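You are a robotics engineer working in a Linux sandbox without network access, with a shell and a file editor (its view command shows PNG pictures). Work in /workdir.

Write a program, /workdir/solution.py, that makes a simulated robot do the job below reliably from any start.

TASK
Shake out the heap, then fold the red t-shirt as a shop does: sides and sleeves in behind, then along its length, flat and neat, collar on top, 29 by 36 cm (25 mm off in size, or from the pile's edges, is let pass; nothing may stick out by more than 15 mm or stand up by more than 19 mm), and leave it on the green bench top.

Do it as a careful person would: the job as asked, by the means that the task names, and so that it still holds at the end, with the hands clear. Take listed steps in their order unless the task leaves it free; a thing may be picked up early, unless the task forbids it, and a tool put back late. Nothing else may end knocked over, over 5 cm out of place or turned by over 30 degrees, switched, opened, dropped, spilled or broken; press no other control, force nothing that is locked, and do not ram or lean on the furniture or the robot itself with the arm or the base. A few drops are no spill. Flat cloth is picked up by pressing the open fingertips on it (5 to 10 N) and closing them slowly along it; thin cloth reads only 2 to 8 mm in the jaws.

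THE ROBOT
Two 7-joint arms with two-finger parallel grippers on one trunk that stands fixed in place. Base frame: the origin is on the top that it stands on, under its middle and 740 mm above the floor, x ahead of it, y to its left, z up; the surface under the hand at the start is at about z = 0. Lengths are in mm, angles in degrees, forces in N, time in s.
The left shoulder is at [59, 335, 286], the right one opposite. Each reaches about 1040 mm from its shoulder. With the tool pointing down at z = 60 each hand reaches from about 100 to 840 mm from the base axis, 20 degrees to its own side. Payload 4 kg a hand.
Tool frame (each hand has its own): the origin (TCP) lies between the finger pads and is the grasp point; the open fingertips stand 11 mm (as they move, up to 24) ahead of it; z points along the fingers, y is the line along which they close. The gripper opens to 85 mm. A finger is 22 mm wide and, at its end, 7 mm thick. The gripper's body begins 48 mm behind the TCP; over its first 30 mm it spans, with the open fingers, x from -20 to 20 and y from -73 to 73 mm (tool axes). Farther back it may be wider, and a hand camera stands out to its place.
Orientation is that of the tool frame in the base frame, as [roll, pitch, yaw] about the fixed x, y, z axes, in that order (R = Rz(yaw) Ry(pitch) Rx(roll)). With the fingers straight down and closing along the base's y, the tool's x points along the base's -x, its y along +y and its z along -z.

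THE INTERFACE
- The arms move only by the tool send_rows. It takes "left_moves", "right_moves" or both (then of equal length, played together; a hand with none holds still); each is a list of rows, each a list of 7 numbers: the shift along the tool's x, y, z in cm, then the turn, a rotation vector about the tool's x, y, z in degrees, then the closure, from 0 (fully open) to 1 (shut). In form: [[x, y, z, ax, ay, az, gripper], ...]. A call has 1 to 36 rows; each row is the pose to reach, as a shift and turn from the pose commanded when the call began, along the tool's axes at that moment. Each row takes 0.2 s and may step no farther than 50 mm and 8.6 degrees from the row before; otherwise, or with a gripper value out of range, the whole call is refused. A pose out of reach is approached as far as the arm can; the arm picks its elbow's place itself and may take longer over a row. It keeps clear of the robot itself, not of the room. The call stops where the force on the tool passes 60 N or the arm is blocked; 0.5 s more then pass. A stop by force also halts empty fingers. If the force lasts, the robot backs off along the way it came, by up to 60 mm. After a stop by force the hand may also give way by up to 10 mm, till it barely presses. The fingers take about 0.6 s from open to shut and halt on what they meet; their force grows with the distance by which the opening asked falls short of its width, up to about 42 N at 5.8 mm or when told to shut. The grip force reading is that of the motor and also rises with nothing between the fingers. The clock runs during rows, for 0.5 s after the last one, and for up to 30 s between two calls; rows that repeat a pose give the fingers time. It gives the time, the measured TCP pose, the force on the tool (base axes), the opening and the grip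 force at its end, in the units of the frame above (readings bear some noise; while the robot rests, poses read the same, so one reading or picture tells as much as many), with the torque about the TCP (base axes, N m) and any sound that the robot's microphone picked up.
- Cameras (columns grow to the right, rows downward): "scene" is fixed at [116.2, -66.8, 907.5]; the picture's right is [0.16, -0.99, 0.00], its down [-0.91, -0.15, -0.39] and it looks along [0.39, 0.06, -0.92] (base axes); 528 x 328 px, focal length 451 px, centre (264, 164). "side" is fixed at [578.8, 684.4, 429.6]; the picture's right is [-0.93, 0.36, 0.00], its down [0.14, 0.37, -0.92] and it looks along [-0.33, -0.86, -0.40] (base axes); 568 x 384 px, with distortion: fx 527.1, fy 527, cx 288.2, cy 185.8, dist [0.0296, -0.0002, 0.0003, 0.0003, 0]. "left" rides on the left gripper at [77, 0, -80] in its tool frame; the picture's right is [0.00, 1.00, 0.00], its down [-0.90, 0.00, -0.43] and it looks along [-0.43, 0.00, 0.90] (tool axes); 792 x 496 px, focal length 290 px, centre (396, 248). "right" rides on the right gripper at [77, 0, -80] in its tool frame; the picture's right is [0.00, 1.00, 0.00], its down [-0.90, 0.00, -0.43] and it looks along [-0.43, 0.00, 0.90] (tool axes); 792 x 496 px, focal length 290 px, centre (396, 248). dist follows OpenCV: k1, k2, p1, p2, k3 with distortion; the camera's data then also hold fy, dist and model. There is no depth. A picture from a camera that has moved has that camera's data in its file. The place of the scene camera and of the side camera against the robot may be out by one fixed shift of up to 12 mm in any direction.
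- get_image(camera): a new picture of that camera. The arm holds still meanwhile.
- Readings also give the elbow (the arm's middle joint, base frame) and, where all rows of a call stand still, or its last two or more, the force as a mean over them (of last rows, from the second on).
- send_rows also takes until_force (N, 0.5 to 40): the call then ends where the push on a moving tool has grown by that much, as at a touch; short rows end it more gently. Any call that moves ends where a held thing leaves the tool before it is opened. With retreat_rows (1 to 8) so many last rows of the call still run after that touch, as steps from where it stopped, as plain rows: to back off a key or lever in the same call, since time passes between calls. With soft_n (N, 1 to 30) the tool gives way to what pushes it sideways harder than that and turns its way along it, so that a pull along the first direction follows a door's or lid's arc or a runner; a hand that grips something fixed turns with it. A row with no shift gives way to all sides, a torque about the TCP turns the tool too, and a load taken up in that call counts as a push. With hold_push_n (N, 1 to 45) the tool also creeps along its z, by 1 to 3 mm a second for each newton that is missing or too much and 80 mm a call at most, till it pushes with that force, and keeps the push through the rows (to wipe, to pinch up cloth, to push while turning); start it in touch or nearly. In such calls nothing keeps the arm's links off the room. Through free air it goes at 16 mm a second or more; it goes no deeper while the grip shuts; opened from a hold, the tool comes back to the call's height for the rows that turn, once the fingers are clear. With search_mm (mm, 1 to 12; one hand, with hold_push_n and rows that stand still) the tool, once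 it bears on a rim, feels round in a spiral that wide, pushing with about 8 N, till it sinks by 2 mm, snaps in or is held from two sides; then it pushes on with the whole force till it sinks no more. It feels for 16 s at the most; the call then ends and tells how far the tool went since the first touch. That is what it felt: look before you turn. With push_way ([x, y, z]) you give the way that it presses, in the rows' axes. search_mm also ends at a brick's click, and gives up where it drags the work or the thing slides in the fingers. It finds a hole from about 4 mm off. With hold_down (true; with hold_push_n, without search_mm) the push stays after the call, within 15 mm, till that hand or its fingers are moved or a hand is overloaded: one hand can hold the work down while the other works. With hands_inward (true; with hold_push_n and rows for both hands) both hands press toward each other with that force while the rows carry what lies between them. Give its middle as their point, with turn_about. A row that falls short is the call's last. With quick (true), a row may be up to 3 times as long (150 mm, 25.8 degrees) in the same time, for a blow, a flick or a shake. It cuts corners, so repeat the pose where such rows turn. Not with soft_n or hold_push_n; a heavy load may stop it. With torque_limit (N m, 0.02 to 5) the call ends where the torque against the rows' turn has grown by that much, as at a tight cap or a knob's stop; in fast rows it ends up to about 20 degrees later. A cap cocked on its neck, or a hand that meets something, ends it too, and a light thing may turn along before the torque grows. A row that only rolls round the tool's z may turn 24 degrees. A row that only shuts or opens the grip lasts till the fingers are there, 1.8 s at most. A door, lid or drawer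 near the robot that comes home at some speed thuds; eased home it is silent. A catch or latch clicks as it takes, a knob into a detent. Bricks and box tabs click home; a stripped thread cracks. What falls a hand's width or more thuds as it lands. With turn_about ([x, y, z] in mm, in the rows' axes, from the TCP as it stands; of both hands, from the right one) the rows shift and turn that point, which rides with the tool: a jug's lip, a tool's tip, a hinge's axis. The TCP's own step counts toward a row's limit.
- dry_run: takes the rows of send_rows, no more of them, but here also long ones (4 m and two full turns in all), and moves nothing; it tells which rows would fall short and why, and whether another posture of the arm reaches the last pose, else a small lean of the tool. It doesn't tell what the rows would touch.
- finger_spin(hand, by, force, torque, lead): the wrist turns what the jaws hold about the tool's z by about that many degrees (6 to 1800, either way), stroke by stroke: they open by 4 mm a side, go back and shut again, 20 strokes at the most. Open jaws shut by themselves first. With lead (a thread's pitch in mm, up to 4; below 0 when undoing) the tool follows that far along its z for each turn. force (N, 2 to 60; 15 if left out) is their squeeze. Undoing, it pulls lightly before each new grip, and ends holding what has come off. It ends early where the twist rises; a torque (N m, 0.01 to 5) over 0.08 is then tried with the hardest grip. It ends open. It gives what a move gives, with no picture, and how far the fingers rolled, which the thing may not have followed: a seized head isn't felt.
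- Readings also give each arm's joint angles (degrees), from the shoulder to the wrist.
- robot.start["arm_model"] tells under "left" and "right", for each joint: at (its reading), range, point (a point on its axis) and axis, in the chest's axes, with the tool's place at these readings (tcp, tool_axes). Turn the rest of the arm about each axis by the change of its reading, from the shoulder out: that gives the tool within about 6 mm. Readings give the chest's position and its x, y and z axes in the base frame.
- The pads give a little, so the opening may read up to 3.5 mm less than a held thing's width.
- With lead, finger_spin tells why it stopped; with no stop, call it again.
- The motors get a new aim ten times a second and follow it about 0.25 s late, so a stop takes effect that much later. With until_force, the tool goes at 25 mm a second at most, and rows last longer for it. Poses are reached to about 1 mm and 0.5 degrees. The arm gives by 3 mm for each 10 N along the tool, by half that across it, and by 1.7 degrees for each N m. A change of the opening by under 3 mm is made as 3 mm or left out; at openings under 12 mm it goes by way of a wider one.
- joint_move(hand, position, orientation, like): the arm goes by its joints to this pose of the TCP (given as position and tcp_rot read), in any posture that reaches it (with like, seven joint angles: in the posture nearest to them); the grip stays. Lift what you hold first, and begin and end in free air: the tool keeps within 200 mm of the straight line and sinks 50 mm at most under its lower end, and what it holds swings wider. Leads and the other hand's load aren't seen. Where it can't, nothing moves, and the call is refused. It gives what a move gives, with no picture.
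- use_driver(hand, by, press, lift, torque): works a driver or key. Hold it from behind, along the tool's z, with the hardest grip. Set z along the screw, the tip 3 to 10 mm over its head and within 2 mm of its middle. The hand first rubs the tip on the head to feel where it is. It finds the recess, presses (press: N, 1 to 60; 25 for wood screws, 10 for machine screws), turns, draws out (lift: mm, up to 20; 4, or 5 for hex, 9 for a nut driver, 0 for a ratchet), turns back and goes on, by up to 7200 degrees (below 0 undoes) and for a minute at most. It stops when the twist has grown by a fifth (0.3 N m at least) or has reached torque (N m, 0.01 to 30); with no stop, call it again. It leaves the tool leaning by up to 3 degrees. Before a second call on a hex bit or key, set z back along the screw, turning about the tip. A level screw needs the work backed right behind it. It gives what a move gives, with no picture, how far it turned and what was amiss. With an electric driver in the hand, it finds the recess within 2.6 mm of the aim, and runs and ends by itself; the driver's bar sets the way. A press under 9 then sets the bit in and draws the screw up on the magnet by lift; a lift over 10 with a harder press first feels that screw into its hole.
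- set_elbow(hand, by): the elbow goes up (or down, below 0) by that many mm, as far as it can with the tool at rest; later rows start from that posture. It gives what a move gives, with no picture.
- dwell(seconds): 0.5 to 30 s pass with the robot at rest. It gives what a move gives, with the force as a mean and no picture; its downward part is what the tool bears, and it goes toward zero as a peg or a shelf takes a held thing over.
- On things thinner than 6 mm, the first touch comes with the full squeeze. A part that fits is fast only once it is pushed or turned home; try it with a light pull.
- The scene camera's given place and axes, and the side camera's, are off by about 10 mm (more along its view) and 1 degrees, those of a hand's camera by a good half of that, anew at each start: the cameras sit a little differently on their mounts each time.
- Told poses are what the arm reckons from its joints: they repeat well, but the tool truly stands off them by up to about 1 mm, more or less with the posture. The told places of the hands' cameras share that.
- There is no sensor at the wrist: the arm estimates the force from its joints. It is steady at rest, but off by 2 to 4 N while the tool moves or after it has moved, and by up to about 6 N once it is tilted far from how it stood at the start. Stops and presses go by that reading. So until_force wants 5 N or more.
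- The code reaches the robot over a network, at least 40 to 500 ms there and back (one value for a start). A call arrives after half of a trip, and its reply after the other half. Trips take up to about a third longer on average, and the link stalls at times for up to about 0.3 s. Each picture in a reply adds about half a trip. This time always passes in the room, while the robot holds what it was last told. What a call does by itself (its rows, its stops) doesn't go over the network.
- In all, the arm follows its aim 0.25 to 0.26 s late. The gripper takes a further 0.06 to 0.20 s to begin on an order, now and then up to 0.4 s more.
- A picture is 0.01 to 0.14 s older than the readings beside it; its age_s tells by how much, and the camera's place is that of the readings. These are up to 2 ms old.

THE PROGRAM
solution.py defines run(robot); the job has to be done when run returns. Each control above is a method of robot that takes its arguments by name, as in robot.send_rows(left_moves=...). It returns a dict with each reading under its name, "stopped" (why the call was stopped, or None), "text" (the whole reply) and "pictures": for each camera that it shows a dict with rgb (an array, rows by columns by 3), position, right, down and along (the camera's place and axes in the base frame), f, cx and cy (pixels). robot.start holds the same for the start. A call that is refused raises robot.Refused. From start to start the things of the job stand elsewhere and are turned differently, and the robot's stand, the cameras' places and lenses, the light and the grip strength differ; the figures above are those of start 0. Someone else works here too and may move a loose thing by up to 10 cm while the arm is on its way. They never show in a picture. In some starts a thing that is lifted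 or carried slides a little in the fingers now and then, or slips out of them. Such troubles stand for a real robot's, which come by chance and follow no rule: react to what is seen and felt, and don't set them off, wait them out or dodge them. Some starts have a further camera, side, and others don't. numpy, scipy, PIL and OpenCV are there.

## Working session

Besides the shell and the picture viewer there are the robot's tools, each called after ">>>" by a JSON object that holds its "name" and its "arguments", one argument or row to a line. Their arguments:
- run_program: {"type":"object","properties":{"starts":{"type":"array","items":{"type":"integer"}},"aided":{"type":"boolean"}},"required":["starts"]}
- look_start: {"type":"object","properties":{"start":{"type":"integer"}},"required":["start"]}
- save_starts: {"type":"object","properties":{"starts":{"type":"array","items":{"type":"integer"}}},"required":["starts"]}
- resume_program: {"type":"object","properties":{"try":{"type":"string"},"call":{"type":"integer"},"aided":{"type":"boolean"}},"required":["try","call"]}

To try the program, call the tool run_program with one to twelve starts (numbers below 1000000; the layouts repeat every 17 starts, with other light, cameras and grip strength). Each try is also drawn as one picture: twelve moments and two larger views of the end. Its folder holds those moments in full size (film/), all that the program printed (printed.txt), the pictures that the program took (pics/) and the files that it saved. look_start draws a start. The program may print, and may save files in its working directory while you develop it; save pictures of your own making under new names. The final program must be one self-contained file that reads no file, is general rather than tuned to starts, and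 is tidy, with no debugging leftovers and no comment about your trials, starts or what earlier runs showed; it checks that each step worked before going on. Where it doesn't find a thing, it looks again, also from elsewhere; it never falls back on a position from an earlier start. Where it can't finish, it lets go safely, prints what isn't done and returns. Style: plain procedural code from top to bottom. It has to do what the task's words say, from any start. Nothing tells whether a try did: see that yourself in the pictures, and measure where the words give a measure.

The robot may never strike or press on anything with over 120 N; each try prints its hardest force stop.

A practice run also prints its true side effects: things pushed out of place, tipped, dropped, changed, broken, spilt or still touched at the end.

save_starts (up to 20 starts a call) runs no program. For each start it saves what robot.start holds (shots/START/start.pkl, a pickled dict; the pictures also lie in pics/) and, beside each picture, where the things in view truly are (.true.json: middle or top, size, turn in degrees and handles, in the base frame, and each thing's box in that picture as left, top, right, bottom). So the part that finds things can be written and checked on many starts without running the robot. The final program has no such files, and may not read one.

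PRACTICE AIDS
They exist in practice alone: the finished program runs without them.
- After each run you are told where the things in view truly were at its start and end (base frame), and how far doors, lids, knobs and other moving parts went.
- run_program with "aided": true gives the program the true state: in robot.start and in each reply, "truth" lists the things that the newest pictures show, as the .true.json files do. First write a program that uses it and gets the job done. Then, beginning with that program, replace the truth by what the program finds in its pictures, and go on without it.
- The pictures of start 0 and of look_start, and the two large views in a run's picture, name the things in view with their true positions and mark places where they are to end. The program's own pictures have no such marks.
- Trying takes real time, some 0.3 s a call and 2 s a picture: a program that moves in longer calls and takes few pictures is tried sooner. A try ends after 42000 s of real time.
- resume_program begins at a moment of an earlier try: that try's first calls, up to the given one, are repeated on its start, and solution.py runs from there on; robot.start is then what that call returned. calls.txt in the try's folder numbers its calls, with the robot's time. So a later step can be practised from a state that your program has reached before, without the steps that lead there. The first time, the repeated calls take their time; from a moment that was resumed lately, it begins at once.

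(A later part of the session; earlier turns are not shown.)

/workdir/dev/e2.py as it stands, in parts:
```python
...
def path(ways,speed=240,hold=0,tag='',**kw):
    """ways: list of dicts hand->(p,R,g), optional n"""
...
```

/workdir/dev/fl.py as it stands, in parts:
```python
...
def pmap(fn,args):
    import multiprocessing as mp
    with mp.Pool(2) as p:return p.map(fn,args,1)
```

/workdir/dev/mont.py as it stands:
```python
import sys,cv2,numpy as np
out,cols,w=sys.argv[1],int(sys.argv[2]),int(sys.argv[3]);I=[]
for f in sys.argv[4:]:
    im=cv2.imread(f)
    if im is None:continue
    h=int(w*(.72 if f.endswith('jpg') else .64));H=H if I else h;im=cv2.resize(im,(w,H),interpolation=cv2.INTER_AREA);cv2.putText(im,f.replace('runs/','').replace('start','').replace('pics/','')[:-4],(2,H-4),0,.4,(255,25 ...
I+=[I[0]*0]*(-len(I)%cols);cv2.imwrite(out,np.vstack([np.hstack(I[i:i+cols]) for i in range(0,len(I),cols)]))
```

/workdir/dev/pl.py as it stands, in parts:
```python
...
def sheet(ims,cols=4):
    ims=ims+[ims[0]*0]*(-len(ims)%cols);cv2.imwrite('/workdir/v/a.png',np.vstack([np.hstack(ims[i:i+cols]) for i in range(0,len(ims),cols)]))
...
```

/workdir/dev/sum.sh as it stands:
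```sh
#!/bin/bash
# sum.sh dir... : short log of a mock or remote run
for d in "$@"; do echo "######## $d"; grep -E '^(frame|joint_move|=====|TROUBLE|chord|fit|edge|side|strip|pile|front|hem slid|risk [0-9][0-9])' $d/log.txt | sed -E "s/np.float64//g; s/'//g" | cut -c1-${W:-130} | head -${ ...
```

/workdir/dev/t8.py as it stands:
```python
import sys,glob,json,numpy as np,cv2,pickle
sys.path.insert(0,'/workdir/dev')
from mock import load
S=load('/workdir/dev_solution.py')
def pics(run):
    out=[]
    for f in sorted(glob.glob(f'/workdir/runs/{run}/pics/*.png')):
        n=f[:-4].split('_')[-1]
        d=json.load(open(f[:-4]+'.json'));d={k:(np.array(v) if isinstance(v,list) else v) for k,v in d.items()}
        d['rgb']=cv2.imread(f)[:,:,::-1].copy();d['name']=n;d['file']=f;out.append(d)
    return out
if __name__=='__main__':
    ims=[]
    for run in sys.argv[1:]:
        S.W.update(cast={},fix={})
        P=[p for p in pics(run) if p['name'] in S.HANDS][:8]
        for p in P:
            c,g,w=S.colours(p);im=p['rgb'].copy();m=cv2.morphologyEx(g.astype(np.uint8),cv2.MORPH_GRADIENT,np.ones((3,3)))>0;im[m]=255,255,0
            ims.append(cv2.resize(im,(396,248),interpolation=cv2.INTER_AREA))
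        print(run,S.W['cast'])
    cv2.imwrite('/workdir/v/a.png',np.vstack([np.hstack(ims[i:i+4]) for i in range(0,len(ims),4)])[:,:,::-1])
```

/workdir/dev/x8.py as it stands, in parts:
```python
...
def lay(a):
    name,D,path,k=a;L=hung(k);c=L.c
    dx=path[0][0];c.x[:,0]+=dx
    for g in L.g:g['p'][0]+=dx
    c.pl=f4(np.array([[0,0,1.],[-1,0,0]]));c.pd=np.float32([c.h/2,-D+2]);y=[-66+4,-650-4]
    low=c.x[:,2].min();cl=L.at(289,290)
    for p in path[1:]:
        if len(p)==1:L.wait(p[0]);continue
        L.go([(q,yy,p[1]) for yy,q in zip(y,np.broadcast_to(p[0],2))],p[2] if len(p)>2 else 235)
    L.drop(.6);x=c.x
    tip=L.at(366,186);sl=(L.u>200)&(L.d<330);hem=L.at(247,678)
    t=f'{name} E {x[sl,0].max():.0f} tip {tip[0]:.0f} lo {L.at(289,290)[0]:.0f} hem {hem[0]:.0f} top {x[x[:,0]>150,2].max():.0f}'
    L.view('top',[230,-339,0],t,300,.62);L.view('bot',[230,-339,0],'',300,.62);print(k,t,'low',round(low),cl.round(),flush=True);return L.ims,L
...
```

```bash
cd /workdir; ls runs/016_start105/film runs/016_start106/film | head -40; for s in 105 106; do grep -E "^#lay_down:1038" runs/016_start$s/log.txt | cut -c1-50; done; sed -n 305,325p runs/016_start105/log.txt | cut -c1-150
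```

```text
runs/016_start105/film:
00_0s.png
01_53s.png
02_73s.png
03_102s.png
04_132s.png
05_164s.png
06_195s.png
07_231s.png
08_269s.png
09_311s.png
10_348s.png
11_372s.png

runs/016_start106/film:
00_0s.png
01_17s.png
02_72s.png
03_92s.png
04_116s.png
05_144s.png
06_175s.png
07_203s.png
08_229s.png
09_261s.png
10_299s.png
11_342s.png
#lay_down:1038 rows 32 clock 176.2 dt 7.5 real 213
#lay_down:1038 rows 31 clock 211.2 dt 7.0 real 167
#lay_down:1038 rows 32 clock 244.3 dt 7.3 real 159
#lay_down:1038 rows 32 clock 282.8 dt 7.2 real 169
#lay_down:1038 rows 31 clock 171.4 dt 8.4 real 231
#lay_down:1038 rows 33 clock 211.0 dt 7.8 real 177
#lay_down:1038 rows 30 clock 239.3 dt 7.4 real 196
#lay_down:1038 rows 30 clock 275.0 dt 7.2 real 179
#lay_down:1038 rows 30 clock 306.1 dt 7.3 real 168
#lay_down:1038 rows 30 clock 342.4 dt 7.7 real 197
    l [420, 428, 16, -92, 0, 0, 3] F [-0.2, -0.4, -0.7] w 3.1 q [-57, 58, -68, 118, 69, 58, 43]
    r [396, -149, 16, 88, 0, 0, 0] F [0.7, 1.3, -0.4] w 3.6 q [43, 36, 20, 119, -25, 29, 83]
    T [[440, 456, 2], [215, 465, 8], [339, -84, 12], [342, -81, 1]] [251, -190, 3] 0.62 33.0
#hang_by_side:1259 rows 14 clock 272.1 dt 3.5 real 101 miss 1  
    l [350, 427, 590, -93, 0, 0, -1] F [0.6, -0.7, -0.8] w 3.1 q [-107, 24, -143, 65, 39, 110, 78]
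    r [320, -140, 590, 87, 0, 0, -2] F [0.6, 2.0, -1.7] w 3.1 q [71, -13, 19, 65, 13, 100, 40]
    T [[361, 463, 525], [338, 468, 246], [270, -40, 107], [337, -105, 429]] [319, -180, 442] 0.15 610.0
#lay_down:1036 rows 1 clock 272.9 dt 0.8 real 18 miss 1  
    l [349, 424, 590, -93, 0, 0, -1] F [0.7, 0.1, -1.2] w 3.1 q [-107, 24, -144, 66, 39, 110, 78]
    r [320, -143, 590, 87, 0, 0, -2] F [0.8, 1.6, -2.6] w 3.1 q [71, -14, 18, 65, 13, 100, 40]
    T [[364, 460, 526], [334, 464, 246], [284, -47, 105], [337, -108, 429]] [324, -183, 443] 0.14 611.0
#shake:1006 rows 6 clock 275.6 dt 2.7 real 55 miss 1 {'quick': True} 
    l [349, 424, 590, -93, 0, 0, -1] F [0.6, 0.3, -1.4] w 3.1 q [-107, 24, -143, 66, 39, 110, 78]
    r [320, -143, 590, 87, 0, 0, -2] F [-0.2, 1.1, -2.7] w 3.1 q [72, -14, 19, 65, 13, 101, 40]
    T [[359, 460, 524], [340, 464, 246], [280, -48, 103], [338, -108, 428]] [324, -182, 442] 0.15 610.0
#lay_down:1038 rows 32 clock 282.8 dt 7.2 real 169 miss 3  
    l [140, 444, 110, -93, 38, 0, -2] F [-1.7, 0.3, -0.4] w 37.9 q [-118, 40, -89, 139, 36, 61, 94]
    r [110, -141, 110, 87, 38, 0, -2] F [-0.8, 2.6, -0.2] w 38.4 q [111, 8, 38, 141, -4, 38, 16]
    T [[228, 464, 5], [477, 456, 2], [329, -54, 1], [291, -95, 11]] [254, -198, 2] 0.68 31.0
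choose of 4 [(0, 0, 0)] 
#travel:896 rows 11 clock 285.7 dt 2.9 real 9 miss 1  
```

View /workdir/runs/016_start106/film.png

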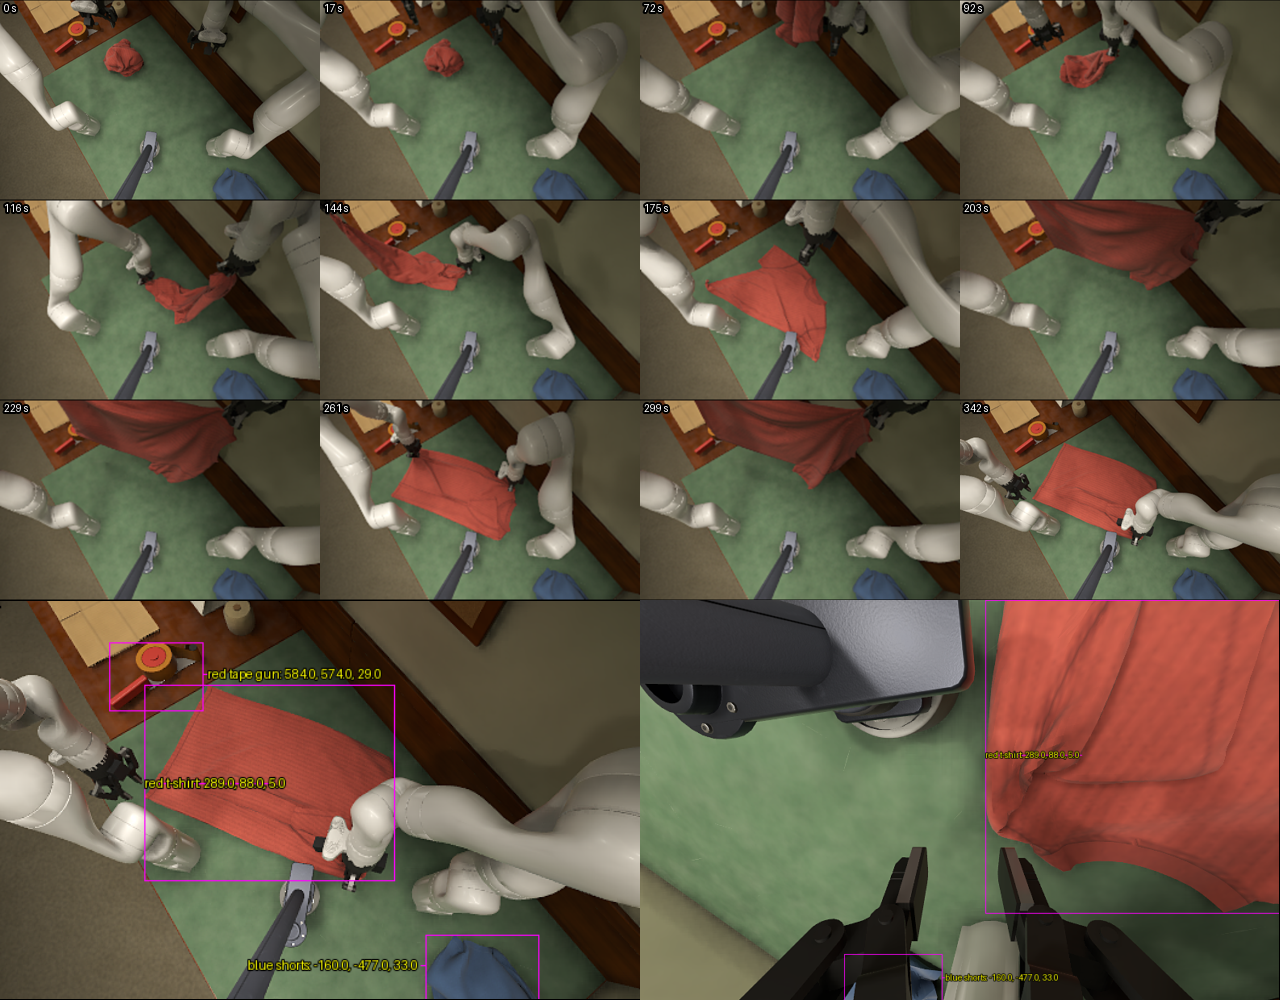

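```bash
cd /workdir; grep -n -A42 "^def fold_length" dev/src_wave3/*.py | cut -d- -f3- | cut -c1-170; grep -n -A28 "^def roll_over\|^def plan_roll" dev/src_wave3/*.py | cut -d- -f3- | cut -c1-170; for s in 22 23; do tail -32 runs/013_start$s/log.txt | grep -E "^#|^    T |pile|strip|^    [lr] " | sed -E 's/ F .*//' | cut -c1-130 | tail -22; done
```

```text
dev/src_wave3/e_steps.py:242:def fold_length(pictures, mask, down, limit):
    """Roll the collar end over till the shoulders lie on the hem."""
    axes, points, (low, high) = measure(mask, down)
    shoulders = points[np.abs(points[:, 0] - (points[:, 0].min() + 95)) < 25, 1]
    lanes = np.array([shoulders.min() + INSET, shoulders.max() - INSET])
    tops = [points[np.abs(points[:, 1] - lane) < 8, 0].min() for lane in lanes]
    hem = hem_of(pictures, axes, low, high)
    hem = np.where(np.isnan(hem), [high[0], high[0], low[1], high[1]], hem)

    def ends(hem):
        return np.c_[hem[:2] - 25, lanes - lanes.mean() + hem[2:].mean()] @ axes

    spots = np.c_[np.add(tops, JAWS / 2), lanes] @ axes
    ways = take_to_fold(spots, 4, mask, ends(hem), axes[0], 85, np.array([21.0, 21.0]), limit)
    carry(*ways(ends(hem))[:2])
    slid = hem_of([shoot(hand) for hand in HANDS], axes, low, high) - hem
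    log("hem slid", slid.round(), "lanes", I(lanes), "hem", I(hem))  #DEV
    for pair in (slice(0, 2), slice(2, 4)):
        known = np.abs(slid[pair]) < 60
        hem[pair] += np.where(known, slid[pair], slid[pair][known].sum())
    if DEV_SPLIT: snap("side"); return split(ways(ends(hem))[2:], (1, 2))  #DEV
    move(*ways(ends(hem))[2:])


def shift_strip(mask, down):
    """Draw the strip by its far edge to where the arms can fold it; gives that place."""
    axes, _, (low, high) = measure(mask, down)
    collar, width = -int(np.sign(axes[0, 1])), high[1] - low[1]
    angle = heading(collar * axes[1])
    origin = [high[0] - 318, (low + high)[1] / 2] @ axes - width / 2 * direction(angle)
    shifts = np.array([(b, a) for b in range(20, 201, 10) for a in range(-150, 151, 10) if abs(a) <= b], float)
    origins, found = origin + shifts @ axes_of(angle), []
    for turn in range(-20, 21, 2):
        cost = last_fold_cost(origins, angle + turn, collar) + 0.08 * np.linalg.norm(shifts, axis=1) + 0.3 * abs(turn)
        cost += 3 * excess(10 - room_at(origins, angle + turn, list(itertools.product((0, WIDTH), range(-330, 331, 60)))))
        cost += 100 * (shifts[:, 0] < 5 * abs(turn))
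        found.append((cost.min(), dict(origin=origins[cost.argmin()], angle=angle + turn, axes=axes_of(angle + turn))))
    frame = min(found, key=lambda f: f[0])[1]
    log("shift", I(origin), round(angle), "to", I(frame["origin"]), round(frame["angle"]), round(min(f[0] for f in found)))  #DEV
    span, held = 560, width - JAWS
    grips = {hand: origin + np.array([width - JAWS / 2, SIDE[hand] * span / 2]) @ axes_of(angle) for hand in HANDS}

    def drawing(yaws):
    T [[367, 410, 3], [509, 360, 13], [252, -113, 20], [355, -142, 5]] [291, -237, 14] 0.52 39.0
#carry:817 rows 13 clock 284.0 dt 3.9 real 149 miss 3  
    l [303, 293, 85, -14, 0, 0, 0]
    r [497, 244, 85, 166, 0, 3, 11]
    T [[367, 410, 3], [510, 360, 13], [358, 181, 6], [438, 200, 15]] [412, 254, 79] 0.3 102.0
#split:1420 rows 5 clock 287.1 dt 3.1 real 129 miss 4  
    l [326, 397, 21, -14, 0, 0, 0]
    r [521, 352, 21, 166, 0, 3, 11]
    T [[369, 455, 4], [520, 413, 12], [378, 249, 6], [456, 280, 9]] [436, 358, 27] 0.28 51.0
#split:1420 rows 4 clock 290.0 dt 2.9 real 123 miss 3  
    l [329, 406, 21, -14, 42, 0, 0]
    r [524, 362, 21, 166, 42, 3, 11]
    T [[369, 456, 4], [518, 411, 13], [378, 248, 5], [455, 278, 9]] [434, 357, 26] 0.28 48.0
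#split:1420 rows 5 clock 293.2 dt 3.2 real 116 miss 2  
    l [342, 460, 110, -14, 42, 0, 0]
    r [537, 415, 110, 166, 42, 3, 11]
    T [[369, 456, 4], [518, 412, 13], [378, 248, 6], [455, 279, 10]] [443, 406, 6] 0.29 47.0
#travel:828 rows 15 clock 297.0 dt 3.8 real 17 miss 0  
    l [518, 268, 450, 78, 85, 0, 0]
    r [480, -153, 450, 78, 85, 0, 0]
    T [[369, 456, 4], [518, 412, 13], [378, 248, 6], [455, 279, 10]] [443, 406, 6] 0.29 47.0
pile [342, 296] [2, 1] [3, 3] widths [291, 295, 300, 296]
    T [[421, -421, 23], [311, -459, 6], [307, 108, 8], [206, 38, 21]] [217, 179, 15] 0.52 43.0
#carry:817 rows 13 clock 213.9 dt 3.5 real 140 miss 3  
    l [444, -301, 85, 15, 0, -3, 11]
    r [242, -351, 85, 15, 0, 0, 0]
    T [[423, -421, 22], [311, -460, 6], [404, -262, 26], [307, -218, 5]] [344, -308, 89] 0.3 115.0
#split:1420 rows 5 clock 217.4 dt 3.5 real 116 miss 3  
    l [470, -406, 21, 15, 0, -3, 11]
    r [268, -457, 21, 15, 0, 0, 0]
    T [[446, -473, 24], [328, -516, 7], [422, -346, 22], [326, -294, 5]] [369, -413, 30] 0.28 51.0
#split:1420 rows 4 clock 220.5 dt 3.1 real 102 miss 4  
    l [472, -416, 21, 15, 42, -3, 11]
    r [271, -467, 21, 15, 42, 0, 0]
    T [[443, -471, 25], [326, -515, 7], [422, -344, 23], [326, -293, 5]] [369, -415, 28] 0.28 49.0
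#split:1420 rows 5 clock 223.0 dt 2.5 real 70 miss 3  
    l [487, -469, 110, 15, 42, -3, 11]
    r [285, -520, 110, 15, 42, 0, 0]
    T [[444, -473, 21], [327, -516, 7], [422, -344, 23], [326, -293, 5]] [385, -471, 18] 0.28 49.0
#travel:828 rows 15 clock 227.6 dt 4.6 real 19 miss 2  
    l [472, 130, 450, -75, 85, 0, 0]
    r [514, -294, 450, -75, 85, 0, 0]
    T [[444, -473, 21], [327, -516, 7], [422, -344, 23], [326, -293, 5]] [385, -471, 18] 0.28 49.0
pile [350, 290] [2, 2] [6, 2] widths [289, 294, 292, 285]
```

```bash
cd /workdir; for s in 34 40; do echo "== $s"; sed -n '/folds.: 1/,$p' runs/016_start$s/log.txt | grep -E "^#|^    T |pile|strip|^    [lr] |^pat|slid" | sed -E 's/ F .*//; s/ dt .*//' | cut -c1-130 | paste -sd' ' | sed 's/#/\n#/g; s/   */ /g'; done
```

```text
== 34
strip [686, 286] [15, 8] [9, 2] widths [292, 284, 279, 279, 283, 283, 283, 280, 276] 
#reach:963 rows 16 clock 307.0 l [377, 174, 110, 9, 42, 0, 0] r [166, 129, 110, 9, 42, 0, 0] T [[430, -469, 26], [311, -473, 21], [338, 74, 9], [238, 34, 20]] [284, 170, 2] 0.53 31.0 
#pinch:997 rows 12 clock 317.5 l [380, 158, 18, 9, 0, 0, 0] r [168, 112, 18, 9, 0, 0, 0] T [[430, -468, 26], [311, -473, 21], [336, 76, 7], [237, 34, 20]] [275, 164, 2] 0.53 37.0 
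#pinch:997 rows 12 clock 321.5 l [380, 158, 17, 9, 0, 0, 0] T [[431, -468, 25], [311, -473, 21], [336, 77, 7], [237, 34, 20]] [273, 166, 2] 0.53 37.0 
#pinch:997 rows 13 clock 329.8 l [380, 158, 15, 9, 0, 0, 0] T [[450, -462, 20], [310, -471, 21], [336, 80, 7], [237, 35, 20]] [279, 158, 15] 0.53 37.0 
#fold_length:1344 rows 15 clock 334.7 l [466, -405, 88, 9, 0, 0, 0] r [252, -433, 88, 9, 0, 0, 0] T [[454, -465, 21], [310, -474, 21], [405, -392, 31], [330, -333, 5]] [367, -399, 90] 0.28 109.0 hem slid [2, -14] 
#fold_length:1350 rows 4 clock 338.2 l [470, -430, 21, 9, 0, 0, 0] r [258, -474, 21, 9, 0, 0, 0] T [[451, -467, 17], [315, -473, 9], [407, -400, 15], [330, -337, 5]] [370, -437, 38] 0.27 52.0 hem slid [2, 6] 
#fold_length:1352 rows 9 clock 342.6 l [480, -496, 110, 9, 42, 0, 0] r [267, -535, 110, 9, 42, 0, 0] T [[449, -469, 12], [317, -473, 10], [407, -400, 15], [331, -336, 5]] [383, -499, 3] 0.29 44.0 
#fold_length:1356 rows 13 clock 347.6 l [442, -168, 110, 9, 26, 0, 0] r [206, -210, 110, 9, 26, 0, 0] T [[449, -469, 12], [317, -473, 10], [407, -400, 15], [331, -336, 5]] [383, -499, 4] 0.29 44.0 pat edge 
#pats:1499 rows 5 clock 350.9 l [455, -161, 75, 9, 26, 0, 0] r [191, -208, 75, 9, 26, 0, 0] T [[449, -469, 12], [317, -473, 10], [407, -400, 15], [331, -336, 5]] [383, -499, 4] 0.29 44.0 pat inner 
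#pats:1499 rows 7 clock 354.0 l [390, -175, 75, 14, 26, 5, 11] r [257, -203, 75, 18, 26, -5, -5] T [[449, -469, 12], [317, -473, 10], [407, -400, 15], [331, -336, 5]] [383, -499, 4] 0.29 44.0 pat shoulder 
#pats:1499 rows 12 clock 359.1 l [452, -459, 75, 29, 26, -5, 8] r [283, -492, 75, 46, 26, 0, -5] T [[449, -469, 12], [317, -473, 10], [407, -400, 15], [331, -336, 5]] [384, -498, 2] 0.29 38.0 
#travel:896 rows 12 clock 363.0 l [407, -112, 450, 99, 85, 0, 0] r [472, -527, 450, 99, 85, 0, 0] T [[449, -469, 12], [317, -473, 10], [407, -400, 15], [331, -336, 5]] [384, -498, 2] 0.29 38.0 pile [352, 304] [2, 2] [14, 1] widths [305, 303, 304, 302]
== 40
strip [691, 286] [18, 6] [9, 3] widths [288, 277, 276, 275, 275, 283, 288, 283, 275] 
#reach:963 rows 16 clock 222.6 l [318, 220, 110, 16, 42, -1, 0] r [119, 149, 110, 16, 42, 0, 0] T [[425, -416, 10], [337, -444, 7], [299, 119, 5], [219, 33, 16]] [241, 203, 2] 0.53 37.0 
#pinch:997 rows 12 clock 226.9 l [323, 204, 18, 16, 0, -1, 0] r [123, 133, 18, 16, 0, 0, 0] T [[425, -416, 10], [337, -444, 7], [299, 120, 5], [220, 34, 16]] [250, 184, 21] 0.51 37.0 
#fold_length:1344 rows 15 clock 231.4 l [477, -353, 88, 16, 0, 0, 0] r [271, -402, 88, 16, 0, 0, 0] T [[430, -419, 10], [337, -448, 7], [417, -337, 13], [331, -223, 11]] [403, -364, 90] 0.27 106.0 hem slid [4, -1] 
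#fold_length:1350 rows 4 clock 233.7 l [488, -390, 21, 16, 0, 0, 0] r [284, -444, 21, 16, 0, 0, 0] T [[433, -427, 10], [341, -456, 9], [422, -348, 10], [335, -239, 11]] [414, -404, 23] 0.27 50.0 hem slid [7, -3] 
#fold_length:1350 rows 7 clock 236.5 l [487, -387, 21, 16, 0, 0, 0] r [286, -451, 21, 16, 0, 0, 0] T [[435, -429, 10], [344, -460, 8], [422, -354, 13], [335, -241, 11]] [414, -404, 23] 0.27 49.0 hem slid [6, 14] 
#fold_length:1350 rows 7 clock 239.4 l [491, -401, 21, 16, 0, 0, 0] r [287, -457, 21, 16, 0, 0, 0] T [[436, -431, 9], [345, -461, 7], [424, -364, 14], [338, -248, 11]] [418, -415, 23] 0.27 48.0 hem slid [2, -15] 
#fold_length:1350 rows 8 clock 242.3 l [487, -386, 21, 16, 0, 0, 0] r [288, -459, 21, 16, 0, 0, 0] T [[437, -432, 10], [345, -463, 7], [423, -368, 16], [338, -249, 11]] [415, -406, 23] 0.27 46.0 hem slid [2, 8] 
#fold_length:1352 rows 9 clock 246.2 l [506, -451, 110, 16, 42, 0, 0] r [305, -519, 110, 16, 42, 0, 0] T [[434, -433, 9], [346, -463, 6], [423, -368, 16], [338, -250, 11]] [422, -461, 16] 0.27 46.0 
#fold_length:1356 rows 13 clock 250.8 l [425, -131, 110, 16, 26, 0, 0] r [201, -205, 110, 16, 26, 0, 0] T [[434, -433, 9], [346, -463, 6], [423, -369, 15], [338, -250, 11]] [422, -461, 16] 0.27 46.0 pat edge 
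#pats:1499 rows 5 clock 252.9 l [437, -122, 75, 16, 26, 0, 0] r [186, -205, 75, 16, 26, 0, 0] T [[434, -433, 9], [346, -463, 6], [423, -369, 15], [338, -250, 11]] [422, -461, 16] 0.27 46.0 pat inner 
#pats:1499 rows 7 clock 255.4 l [375, -145, 75, 12, 26, -9, 12] r [251, -191, 75, 11, 26, 3, -3] T [[434, -433, 9], [346, -463, 6], [423, -369, 15], [338, -250, 11]] [422, -461, 16] 0.27 46.0 pat shoulder 
#pats:1499 rows 11 clock 259.4 l [474, -419, 75, 12, 26, 0, 0] r [315, -474, 75, 11, 26, 0, 0] T [[434, -434, 9], [346, -463, 6], [423, -368, 15], [338, -250, 11]] [423, -461, 15] 0.27 44.0 
#travel:896 rows 14 clock 263.9 l [388, -64, 450, -75, 85, 0, 0] r [497, -470, 450, -75, 85, 0, 0] T [[434, -434, 9], [346, -463, 6], [423, -368, 15], [338, -250, 11]] [423, -461, 15] 0.27 44.0 pile [337, 293] [4, 3] [5, 2] widths [293, 294, 290, 281]
```

```bash
cd /workdir; cat dev/t16.py; sed -n 1,40p dev/hm.py; ls runs/016_start34/pics | grep png | tail -32 | paste -sd' '; ls runs/016_start40/pics | grep png | tail -42 | paste -sd' '
```

```text
# hires top view of a picture, centred on the shirt: run:index[:size]
import sys; sys.path.insert(0,'/workdir/dev')
from t10 import *
ims=[];cache={}
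size=int(sys.argv[1]);cols=int(sys.argv[2])
for a in sys.argv[3:]:
    run,*ks=a.split(':');P,L=setup(run)
    for k in ks:
        p=P[int(k)];m=S.shirt_mask([p]);o=S.outline_of(m);c=(o.min(0)+o.max(0))/2;s=size/520
        im=np.ascontiguousarray(np.uint8(np.clip(hires(p,c[0]-size/2,c[0]+size/2,c[1]-size/2,c[1]+size/2,s)*1.4,0,255)))[:520,:520].copy()
        for x in range(-100,800,100):
            for y in range(-700,800,100):
                u,v=int((c[1]+size/2-y)/s),int((c[0]+size/2-x)/s);cv2.circle(im,(u,v),1,(255,255,255));cv2.putText(im,str(y),(u,10),0,.35,(255,255,255));cv2.putText(im,str(x),(0,v),0,.35,(255,255,255))
        cv2.putText(im,f'{run} {k}',(300,512),0,.45,(255,255,0));ims.append(im)
ims+=[ims[0]*0]*(-len(ims)%cols)
cv2.imwrite('/workdir/v/a.png',np.vstack([np.hstack(ims[i:i+cols]) for i in range(0,len(ims),cols)])[:,:,::-1])
import sys; sys.path.insert(0,'/workdir/dev')
from t10 import *
def hmap(a,b,c,R=260,s=2.):
    X,Y=np.meshgrid(np.arange(c[0]+R,c[0]-R,-s),np.arange(c[1]+R,c[1]-R,-s),indexing='ij');G=np.dstack([X,Y]).astype(np.float32)
    def feat(p):
        g=np.log(p['rgb'].astype(np.float32).sum(2)+20);return cv2.GaussianBlur(g,(0,0),.9)-cv2.GaussianBlur(g,(0,0),4)
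    fa,fb=feat(a),feat(b);B=lambda x,k=4:cv2.GaussianBlur(x,(0,0),k)
    def ncc(A,Bb):return B(A*Bb)/np.sqrt(B(A*A)*B(Bb*Bb)+1e-10)
    A=S.sample(a,fa,G,0.);gr=S.sample(a,S.colours(a)[1].astype(np.float32),G,0.)*S.sample(b,S.colours(b)[1].astype(np.float32),G,0.);gr=cv2.erode(gr,np.ones((15,15)))>.9
    best=max(((( A*S.sample(b,fb,G+np.float32([i,j]),0.))[gr].mean(),i,j) for i in range(-8,9) for j in range(-8,9)));o=np.float32(best[1:]);print(best)
    Z=np.arange(0,60,1.5);C=np.array([ncc(S.sample(a,fa,G,z),S.sample(b,fb,G+o,z)) for z in Z])
    # semi-global smoothing
    D=1-C;T=np.zeros_like(D)
    for ax in(1,2):
        for sg in(1,-1):
            V=np.moveaxis(D,ax,0)[::sg];L=V.copy()
            for i in range(1,len(V)):
                p=L[i-1];m=p.min(0);n=np.minimum(np.vstack([p[1:],p[-1:]]),np.vstack([p[:1],p[:-1]]))+.25;L[i]=V[i]+np.minimum(np.minimum(p,n),m+3)-m
            T+=np.moveaxis(L[::sg],0,ax)
    H=Z[T.argmin(0)];red=(S.sample(a,S.colours(a)[0].astype(np.float32),G,8.)>.5)&(S.sample(b,S.colours(b)[0].astype(np.float32),G+o,8.)>.5)
    print('height pct',np.percentile(H[red],[5,25,50,75,90,98]))
    im=cv2.applyColorMap(np.uint8(H*5).clip(0,255),cv2.COLORMAP_TURBO);im[~red]//=4;im=cv2.resize(im,(520,520),interpolation=0)
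    for i in range(20,260,20):
        for j in range(20,260,20):
            if red[i,j]:cv2.putText(im,f'{H[i,j]:.0f}',(2*j-6,2*i+4),0,.38,(0,0,0))
    return np.hstack([cv2.resize(np.uint8(np.clip(S.sample(p,np.ascontiguousarray(p['rgb']),G,22.)*1.5,0,255))[:,:,::-1],(520,520),interpolation=cv2.INTER_CUBIC) for p in(a,b)]+[im])
if __name__=='__main__':
    out=[]
    for a in sys.argv[1:]:
        run,i,j,x,y=a.split(':');P,L=setup(run);out.append(hmap(P[int(i)],P[int(j)],(int(x),int(y))))
    cv2.imwrite('/workdir/v/a.png',np.vstack(out))
108_scene.png 110_left.png 111_right.png 121_left.png 122_right.png 123_side.png 124_scene.png 126_left.png 127_right.png 134_left.png 135_right.png 136_side.png 137_scene.png 139_right.png 140_left.png 147_left.png 148_right.png 149_side.png 151_left.png 152_right.png 153_side.png 155_side.png 156_scene.png 158_side.png 159_scene.png 161_side.png 163_side.png 165_side.png 170_left.png 171_right.png 172_side.png 173_scene.png
067_side.png 068_scene.png 070_left.png 071_right.png 081_left.png 082_right.png 083_side.png 084_scene.png 086_left.png 087_right.png 095_left.png 096_right.png 097_side.png 098_scene.png 100_right.png 101_left.png 105_left.png 106_right.png 107_side.png 109_left.png 110_right.png 111_side.png 113_left.png 114_right.png 115_side.png 117_left.png 118_right.png 119_side.png 121_left.png 122_right.png 123_side.png 126_side.png 127_scene.png 129_side.png 130_scene.png 132_side.png 134_side.png 136_side.png 140_left.png 141_right.png 142_side.png 143_scene.png
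```

```bash
cd /workdir; OMP_NUM_THREADS=1 python3 dev/hm.py 016_start34:170:171:356:-333 016_start40:140:141:350:-290 2>&1 | tail; python3 - <<'E'
import cv2,numpy as np
ims=[cv2.imread(f'/workdir/runs/016_start{s}/pics/{k}_side.png') for s,k in((34,136),(34,155),(34,172),(40,97),(40,126),(40,142))]
ims=[np.uint8(np.clip(i*1.4,0,255)) for i in ims]
cv2.imwrite('/workdir/v/b.png',np.vstack([np.hstack(ims[:3]),np.hstack(ims[3:])]))
E
```

```text
(np.float32(8.364726e-05), -2, 0)
height pct [ 6.  16.5 24.  25.5 36.  45. ]
(np.float32(8.500685e-05), -1, -1)
height pct [12.  19.5 25.5 30.  34.5 37.5][ WARN:0@0.030] global loadsave.cpp:275 findDecoder imread_('/workdir/runs/016_start40/pics/97_side.png'): can't open/read file: check file path/integrity
Traceback (most recent call last):
  File "<stdin>", line 3, in <module>
TypeError: unsupported operand type(s) for *: 'NoneType' and 'float'
```

View /workdir/v/a.png

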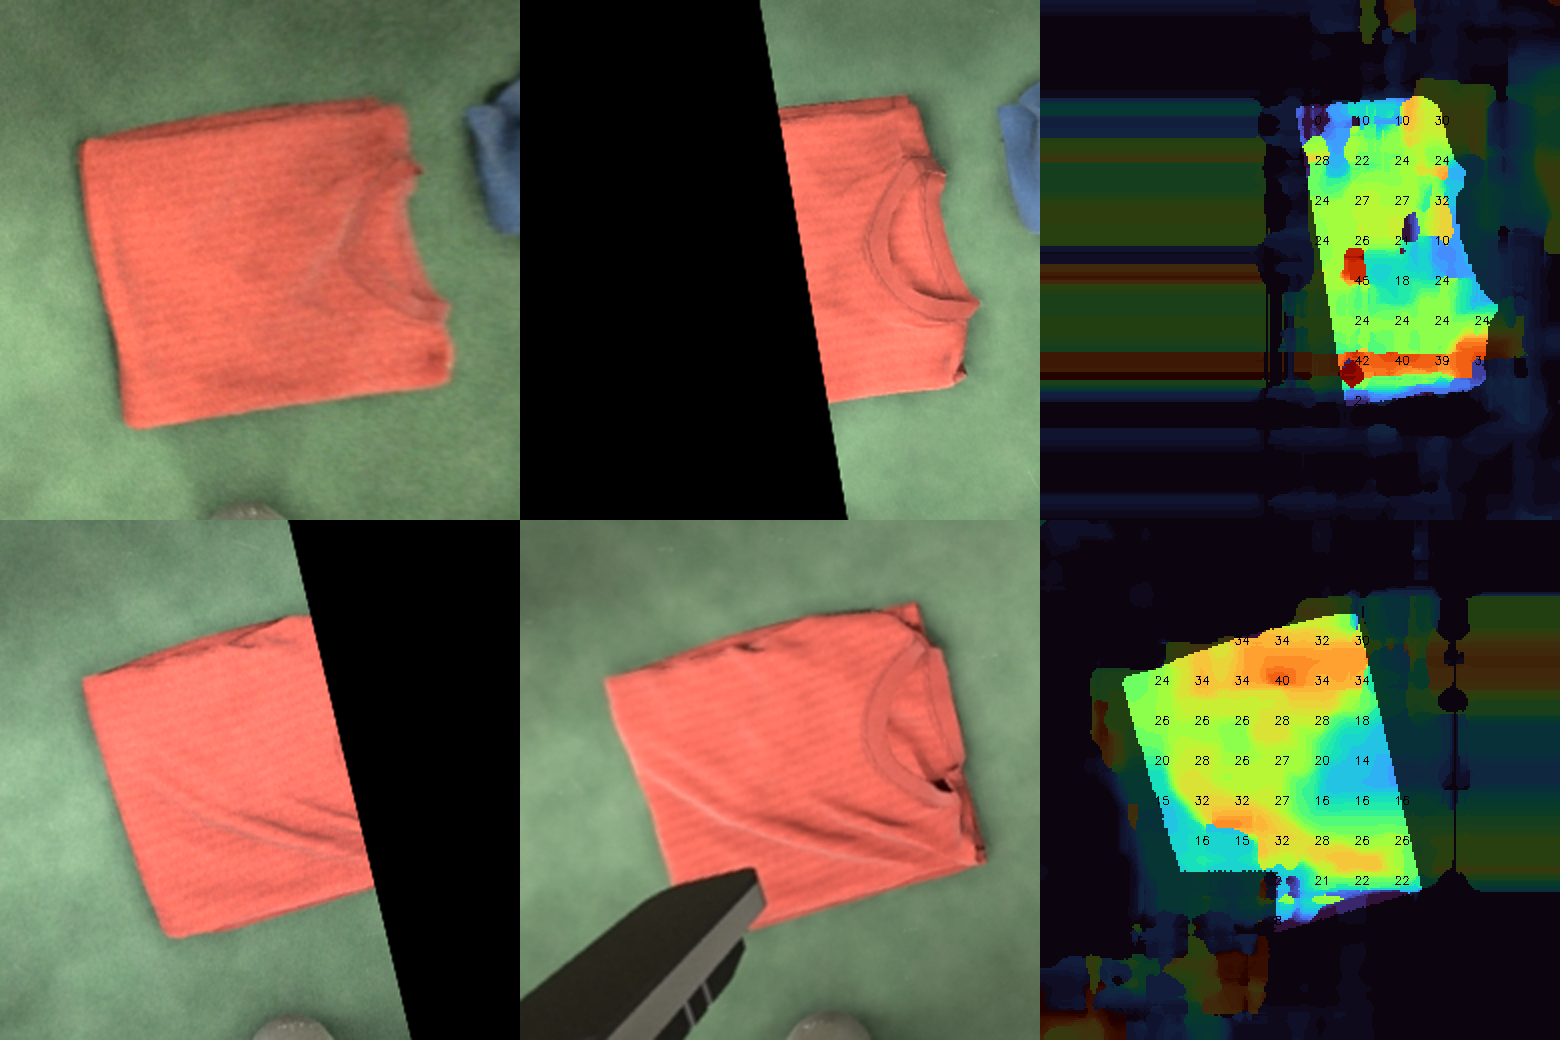

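View /workdir/v/b.png

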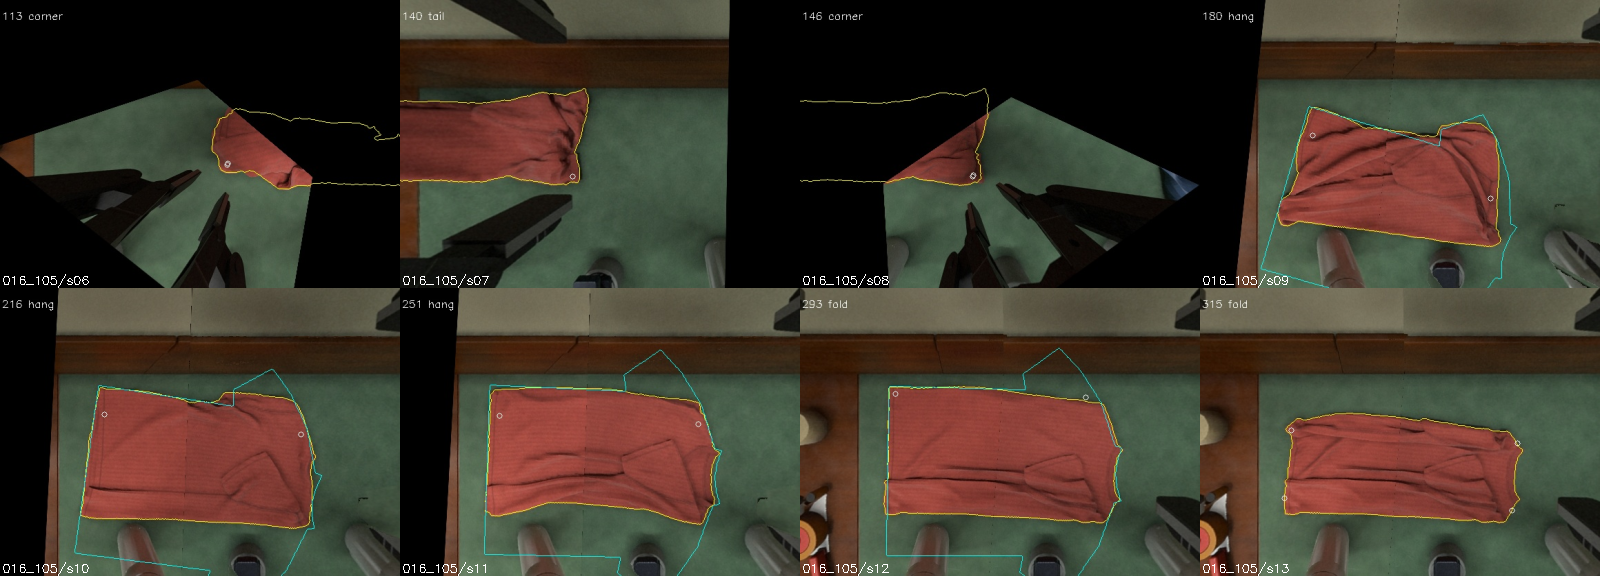

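```bash
cd /workdir; ls runs/016_start105/pics | grep png | tail -6 | paste -sd' '; tail -5 runs/016_start105/printed.txt | cut -c1-300; sed -n 1,30p dev/t10.py; cat dev/sv.py; cat dev/ed.py
```

```text
170_side.png 172_side.png 175_left.png 176_right.png 177_side.png 178_scene.png
Not done: the folded shirt is not as neat as asked.
import sys,re; sys.path.insert(0,'/workdir/dev')
from t8 import *
import ast
def setup(run):
    L=open(f'/workdir/runs/{run}/log.txt').read();S.log=lambda *a:None
    x=np.array(ast.literal_eval(re.search(r'^bench (\[.*?\])',L,re.M).group(1)))
    S.W.clear();S.W.update(cast={},fix=dict(zip(S.HANDS,x[5:].reshape(2,6))),state={h:np.array([0,0,0,0,85.]) for h in S.HANDS},shoulder={'left':np.array([60,330.]),'right':np.array([60,-330.])},reply={'clock':0})
    S.W['bench']=dict(angle=x[0],axes=S.axes_of(x[0]),front=x[1],wall=x[2],right=x[3],left=x[4])
    P={int(p['file'].split('/')[-1][:3])+(.5 if p['name']=='right' and '000_' in p['file'] else 0):S.labelled(p,p['name']) for p in pics(run) if p['name'] in S.HANDS}
    S.map_room(list(P.values())[:8]);return P,L
def hires(p,x0=100,x1=740,y0=-620,y1=300,s=1):
    X,Y=np.meshgrid(np.arange(x1,x0,-s),np.arange(y1,y0,-s),indexing='ij')
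    return S.sample(p,np.ascontiguousarray(p['rgb']),np.dstack([X,Y]).astype(np.float32),2.)
if __name__=='__main__':
    ims=[]
    for a in sys.argv[1:]:
        run,*ks=a.split(':');P,L=setup(run)
        for k in ks:
            im=np.ascontiguousarray(np.uint8(np.clip(hires(P[int(k)])*1.4,0,255)))
            for x in range(100,800,100):
                cv2.putText(im,str(x),(0,740-x),0,.35,(255,255,255))
                for y in range(-600,300,100):cv2.circle(im,(300-y,740-x),1,(255,255,255));cv2.putText(im,str(y),(300-y,10),0,.35,(255,255,255))
            ims.append(im)
    ims+=[ims[0]*0]*(len(ims)%2)
    cv2.imwrite('/workdir/v/a.png',np.vstack([np.hstack(ims[i:i+2]) for i in range(0,len(ims),2)])[:,:,::-1])
import sys,os;sys.path.insert(0,'/workdir/dev')
import mock,numpy as np,multiprocessing as mp
def job(n):
    m=mock.load('/workdir/dev_solution.py');os.chdir('/tmp');out=[];m.log=lambda *a:out.append(' '.join(map(str,a))[:170]) if a[0] in('bench','frame','risk','lane') else None
    r=mock.Robot(n,1);m.fold_shirt=lambda p:None
    try:m.run(r)
    except Exception as e:out.append(repr(e))
    return f'## {n} wall {r.wall:.0f} end {r.end:.0f}\n'+'\n'.join(out+r.ev)
with mp.Pool(2) as p:print(*p.map(job,map(int,sys.argv[1:])),sep='\n')
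def sub(p,*pairs):
    p='/workdir/src/'+p;s=open(p).read()
    for a,b in pairs:
        assert a in s,a
        s=s.replace(a,b)
    open(p,'w').write(s)
def fn(p,name,new):
    "replace a whole top-level function"
    import re
    p='/workdir/src/'+p;s=open(p).read();m=re.search(r'^def '+name+r'\(.*?(?=\n\n\n|\n*\Z)',s,re.S|re.M);assert m,name
    open(p,'w').write(s[:m.start()]+new.strip('\n')+s[m.end():])
```

View /workdir/runs/016_start105/s14.jpg

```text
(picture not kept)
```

```bash
cd /workdir; W=120 dev/sum.sh runs/016_start106 | tail -32; ls runs/016_start106/*.jpg | tail -7 | xargs python3 dev/mont.py v/b.png 4 480
```

```text
chord 641 3.6
risk 13 strain 2.7 right joint 4 0 row 23 at [22, -140, 7, 46, 0, 7, -3]; right room 7 row 27 at [12, -136, 8, 46, 38, 7
===== {folds: 0, hangs: 0, stuck: 0} 175.0
fit [(1411, (1.0), [29, 348, -122]), (243, (0.42), [93, 422, 194]), (171, (0.36), [121, 397, 323])]
edge [-309, 412] bow 76 share 1.0
front 0.013
side 1 1.0 0.0 turn -31
side -1 1.0 0.0 turn 164
===== {folds: 0, hangs: 2, stuck: 0} 214.5
fit [(963, (0.95), [346, 182, -260]), (491, (0.51), [53, 469, -43]), (648, (0.78), [163, 375, 417])]
edge [-5, -27] bow 5 share 0.95
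front -0.039
side 1 0.96 1.0 turn 3
side -1 0.0 0.6 turn 176
===== {folds: 0, hangs: 3, stuck: 0} 245.2
fit [(944, (0.95), [-10, 199, -208]), (222, (0.37), [65, 504, 49]), (517, (0.67), [164, 360, 465])]
edge [-9, 14] bow 10 share 0.95
front 0.039
side 1 0.75 0.98 turn -1
side -1 0.0 0.0 turn 177
===== {folds: 0, hangs: 4, stuck: 0} 281.4
fit [(907, (0.94), [-9, 216, -215]), (399, (0.44), [81, 530, 87]), (482, (0.71), [261, -148, 284])]
edge [-29, 9] bow 9 share 0.94
front -0.031
side 1 0.98 1.0 turn -1
side -1 0.0 0.0 turn 177
===== {folds: 0, hangs: 5, stuck: 0} 311.9
fit [(939, (0.95), [-12, 196, -210]), (410, (0.46), [56, 481, 11]), (311, (0.41), [86, 529, 109])]
edge [-9, -3] bow 7 share 0.95
front 0.054
side 1 0.72 1.0 turn 0
side -1 0.0 0.0 turn 177
```

View /workdir/v/b.png

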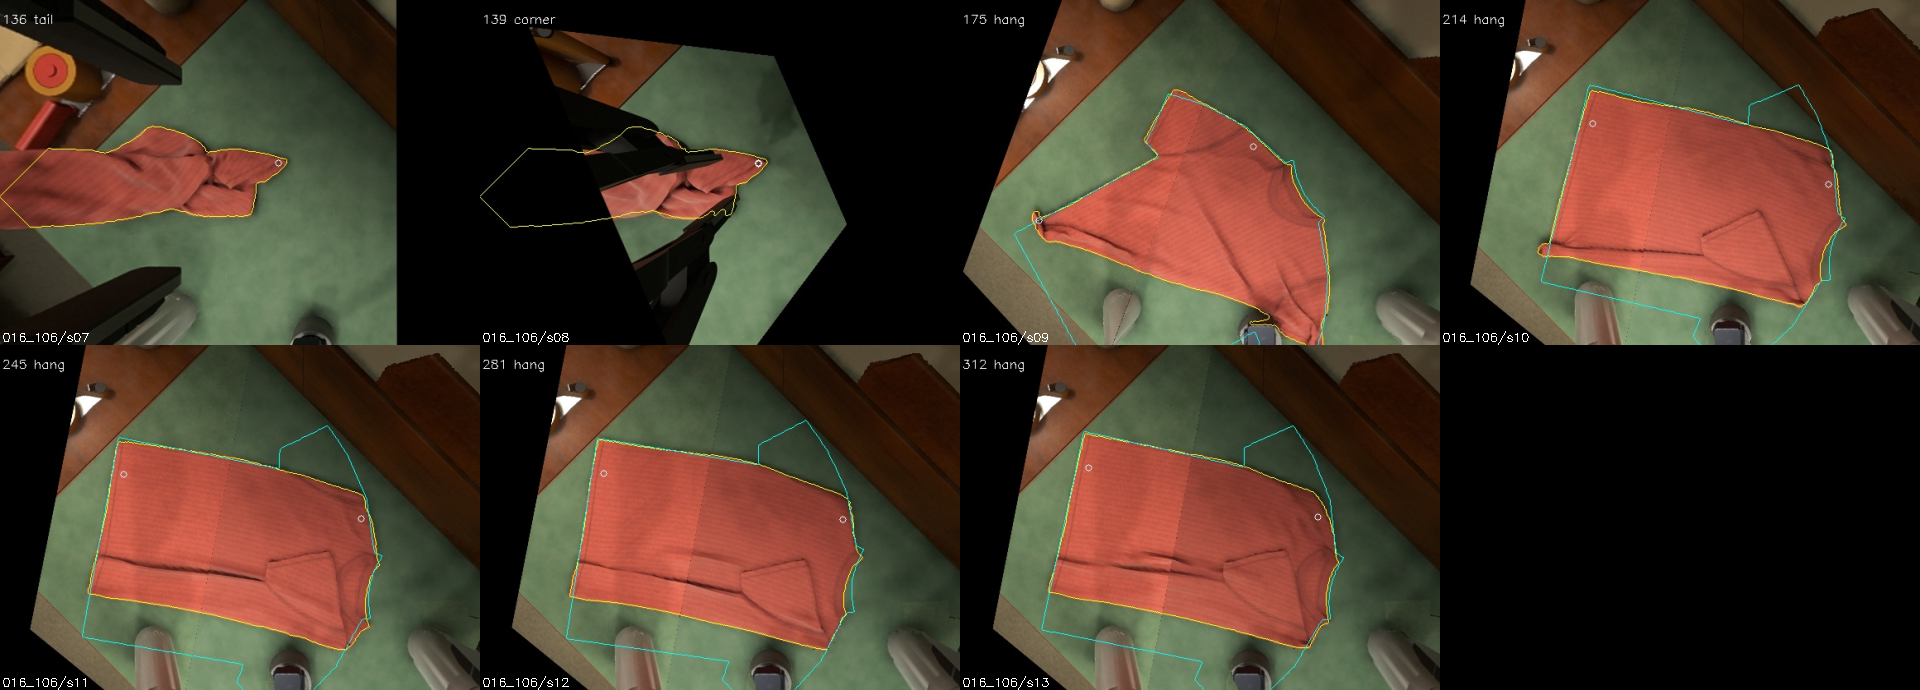

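```bash
cd /workdir; cat > dev/x9.py <<'E'
import sys;sys.path.insert(0,'/workdir/dev')
from x8 import *
A=400;END=[(100,95),(20,12,130),(10,8)]
X=dict(old=[(240,590),(A-15,400)]+[(100,40),(20,7,130),(10,8)],
 x1=[(240,590),(A,450),(.5,),(A-70,400)]+END,
 x2=[(A,520),(A,505),(A-75,460),(A-75,320)]+END,
 x3=[(A,520),(A,505),(A-75,460),(A-15,390)]+END,
 x4=[(A-200,590),(A,560,340),(A-10,390,420)]+END,
 x5=[(A-150,590),(A,540,260),(A-10,390,300)]+END)
if __name__=='__main__':
    ks=eval(sys.argv[1]);D=int(sys.argv[2])
    R=pmap(lay,[(n,D,p,k) for k in ks for n,p in X.items()]);n=len(X);sheet([[r[0][0] for r in R[i:i+n]] for i in range(0,len(R),n)])
E
sed -i 's/    dx=path\[0\]\[0\];c.x\[:,0\]+=dx/    dx=path[0][0];c.x[:,0]+=dx/' dev/x8.py
time OMP_NUM_THREADS=1 python3 dev/x9.py "[{},dict(bend=.01,comp=.02,mut=.25),dict(bend=.04,comp=.02,mut=.4,damp=2)]" 428 | sed 's/ low.*//'
```

```text
{} old E 389 tip 262 lo 340 hem 393 top 18
{} x1 E 402 tip 338 lo 380 hem 343 top 19
{} x2 E 409 tip 400 lo 330 hem 261 top 21
{} x3 E 402 tip 393 lo 339 hem 315 top 27
{} x4 E 426 tip 426 lo 402 hem 385 top 21
{} x5 E 426 tip 426 lo 402 hem 369 top 20
{'bend': 0.01, 'comp': 0.02, 'mut': 0.25} old E 373 tip 263 lo 328 hem 267 top 26
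{'bend': 0.01, 'comp': 0.02, 'mut': 0.25} x1 E 397 tip 308 lo 342 hem 363 top 17
{'bend': 0.01, 'comp': 0.02, 'mut': 0.25} x2 E 415 tip 408 lo 317 hem 316 top 19
{'bend': 0.01, 'comp': 0.02, 'mut': 0.25} x3 E 426 tip 425 lo 312 hem 310 top 26
{'bend': 0.01, 'comp': 0.02, 'mut': 0.25} x4 E 426 tip 425 lo 408 hem 386 top 10
{'bend': 0.01, 'comp': 0.02, 'mut': 0.25} x5 E 426 tip 425 lo 376 hem 382 top 10
{'bend': 0.04, 'comp': 0.02, 'mut': 0.4, 'damp': 2} old E 355 tip 228 lo 304 hem 384 top 14
{'bend': 0.04, 'comp': 0.02, 'mut': 0.4, 'damp': 2} x1 E 378 tip 301 lo 346 hem 361 top 12
{'bend': 0.04, 'comp': 0.02, 'mut': 0.4, 'damp': 2} x2 E 401 tip 329 lo 364 hem 373 top 11
{'bend': 0.04, 'comp': 0.02, 'mut': 0.4, 'damp': 2} x3 E 395 tip 312 lo 363 hem 392 top 12
{'bend': 0.04, 'comp': 0.02, 'mut': 0.4, 'damp': 2} x4 E 398 tip 330 lo 378 hem 389 top 12
{'bend': 0.04, 'comp': 0.02, 'mut': 0.4, 'damp': 2} x5 E 403 tip 336 lo 378 hem 392 top 11
real	0m55.813s
user	1m46.166s
sys	0m0.695s
```

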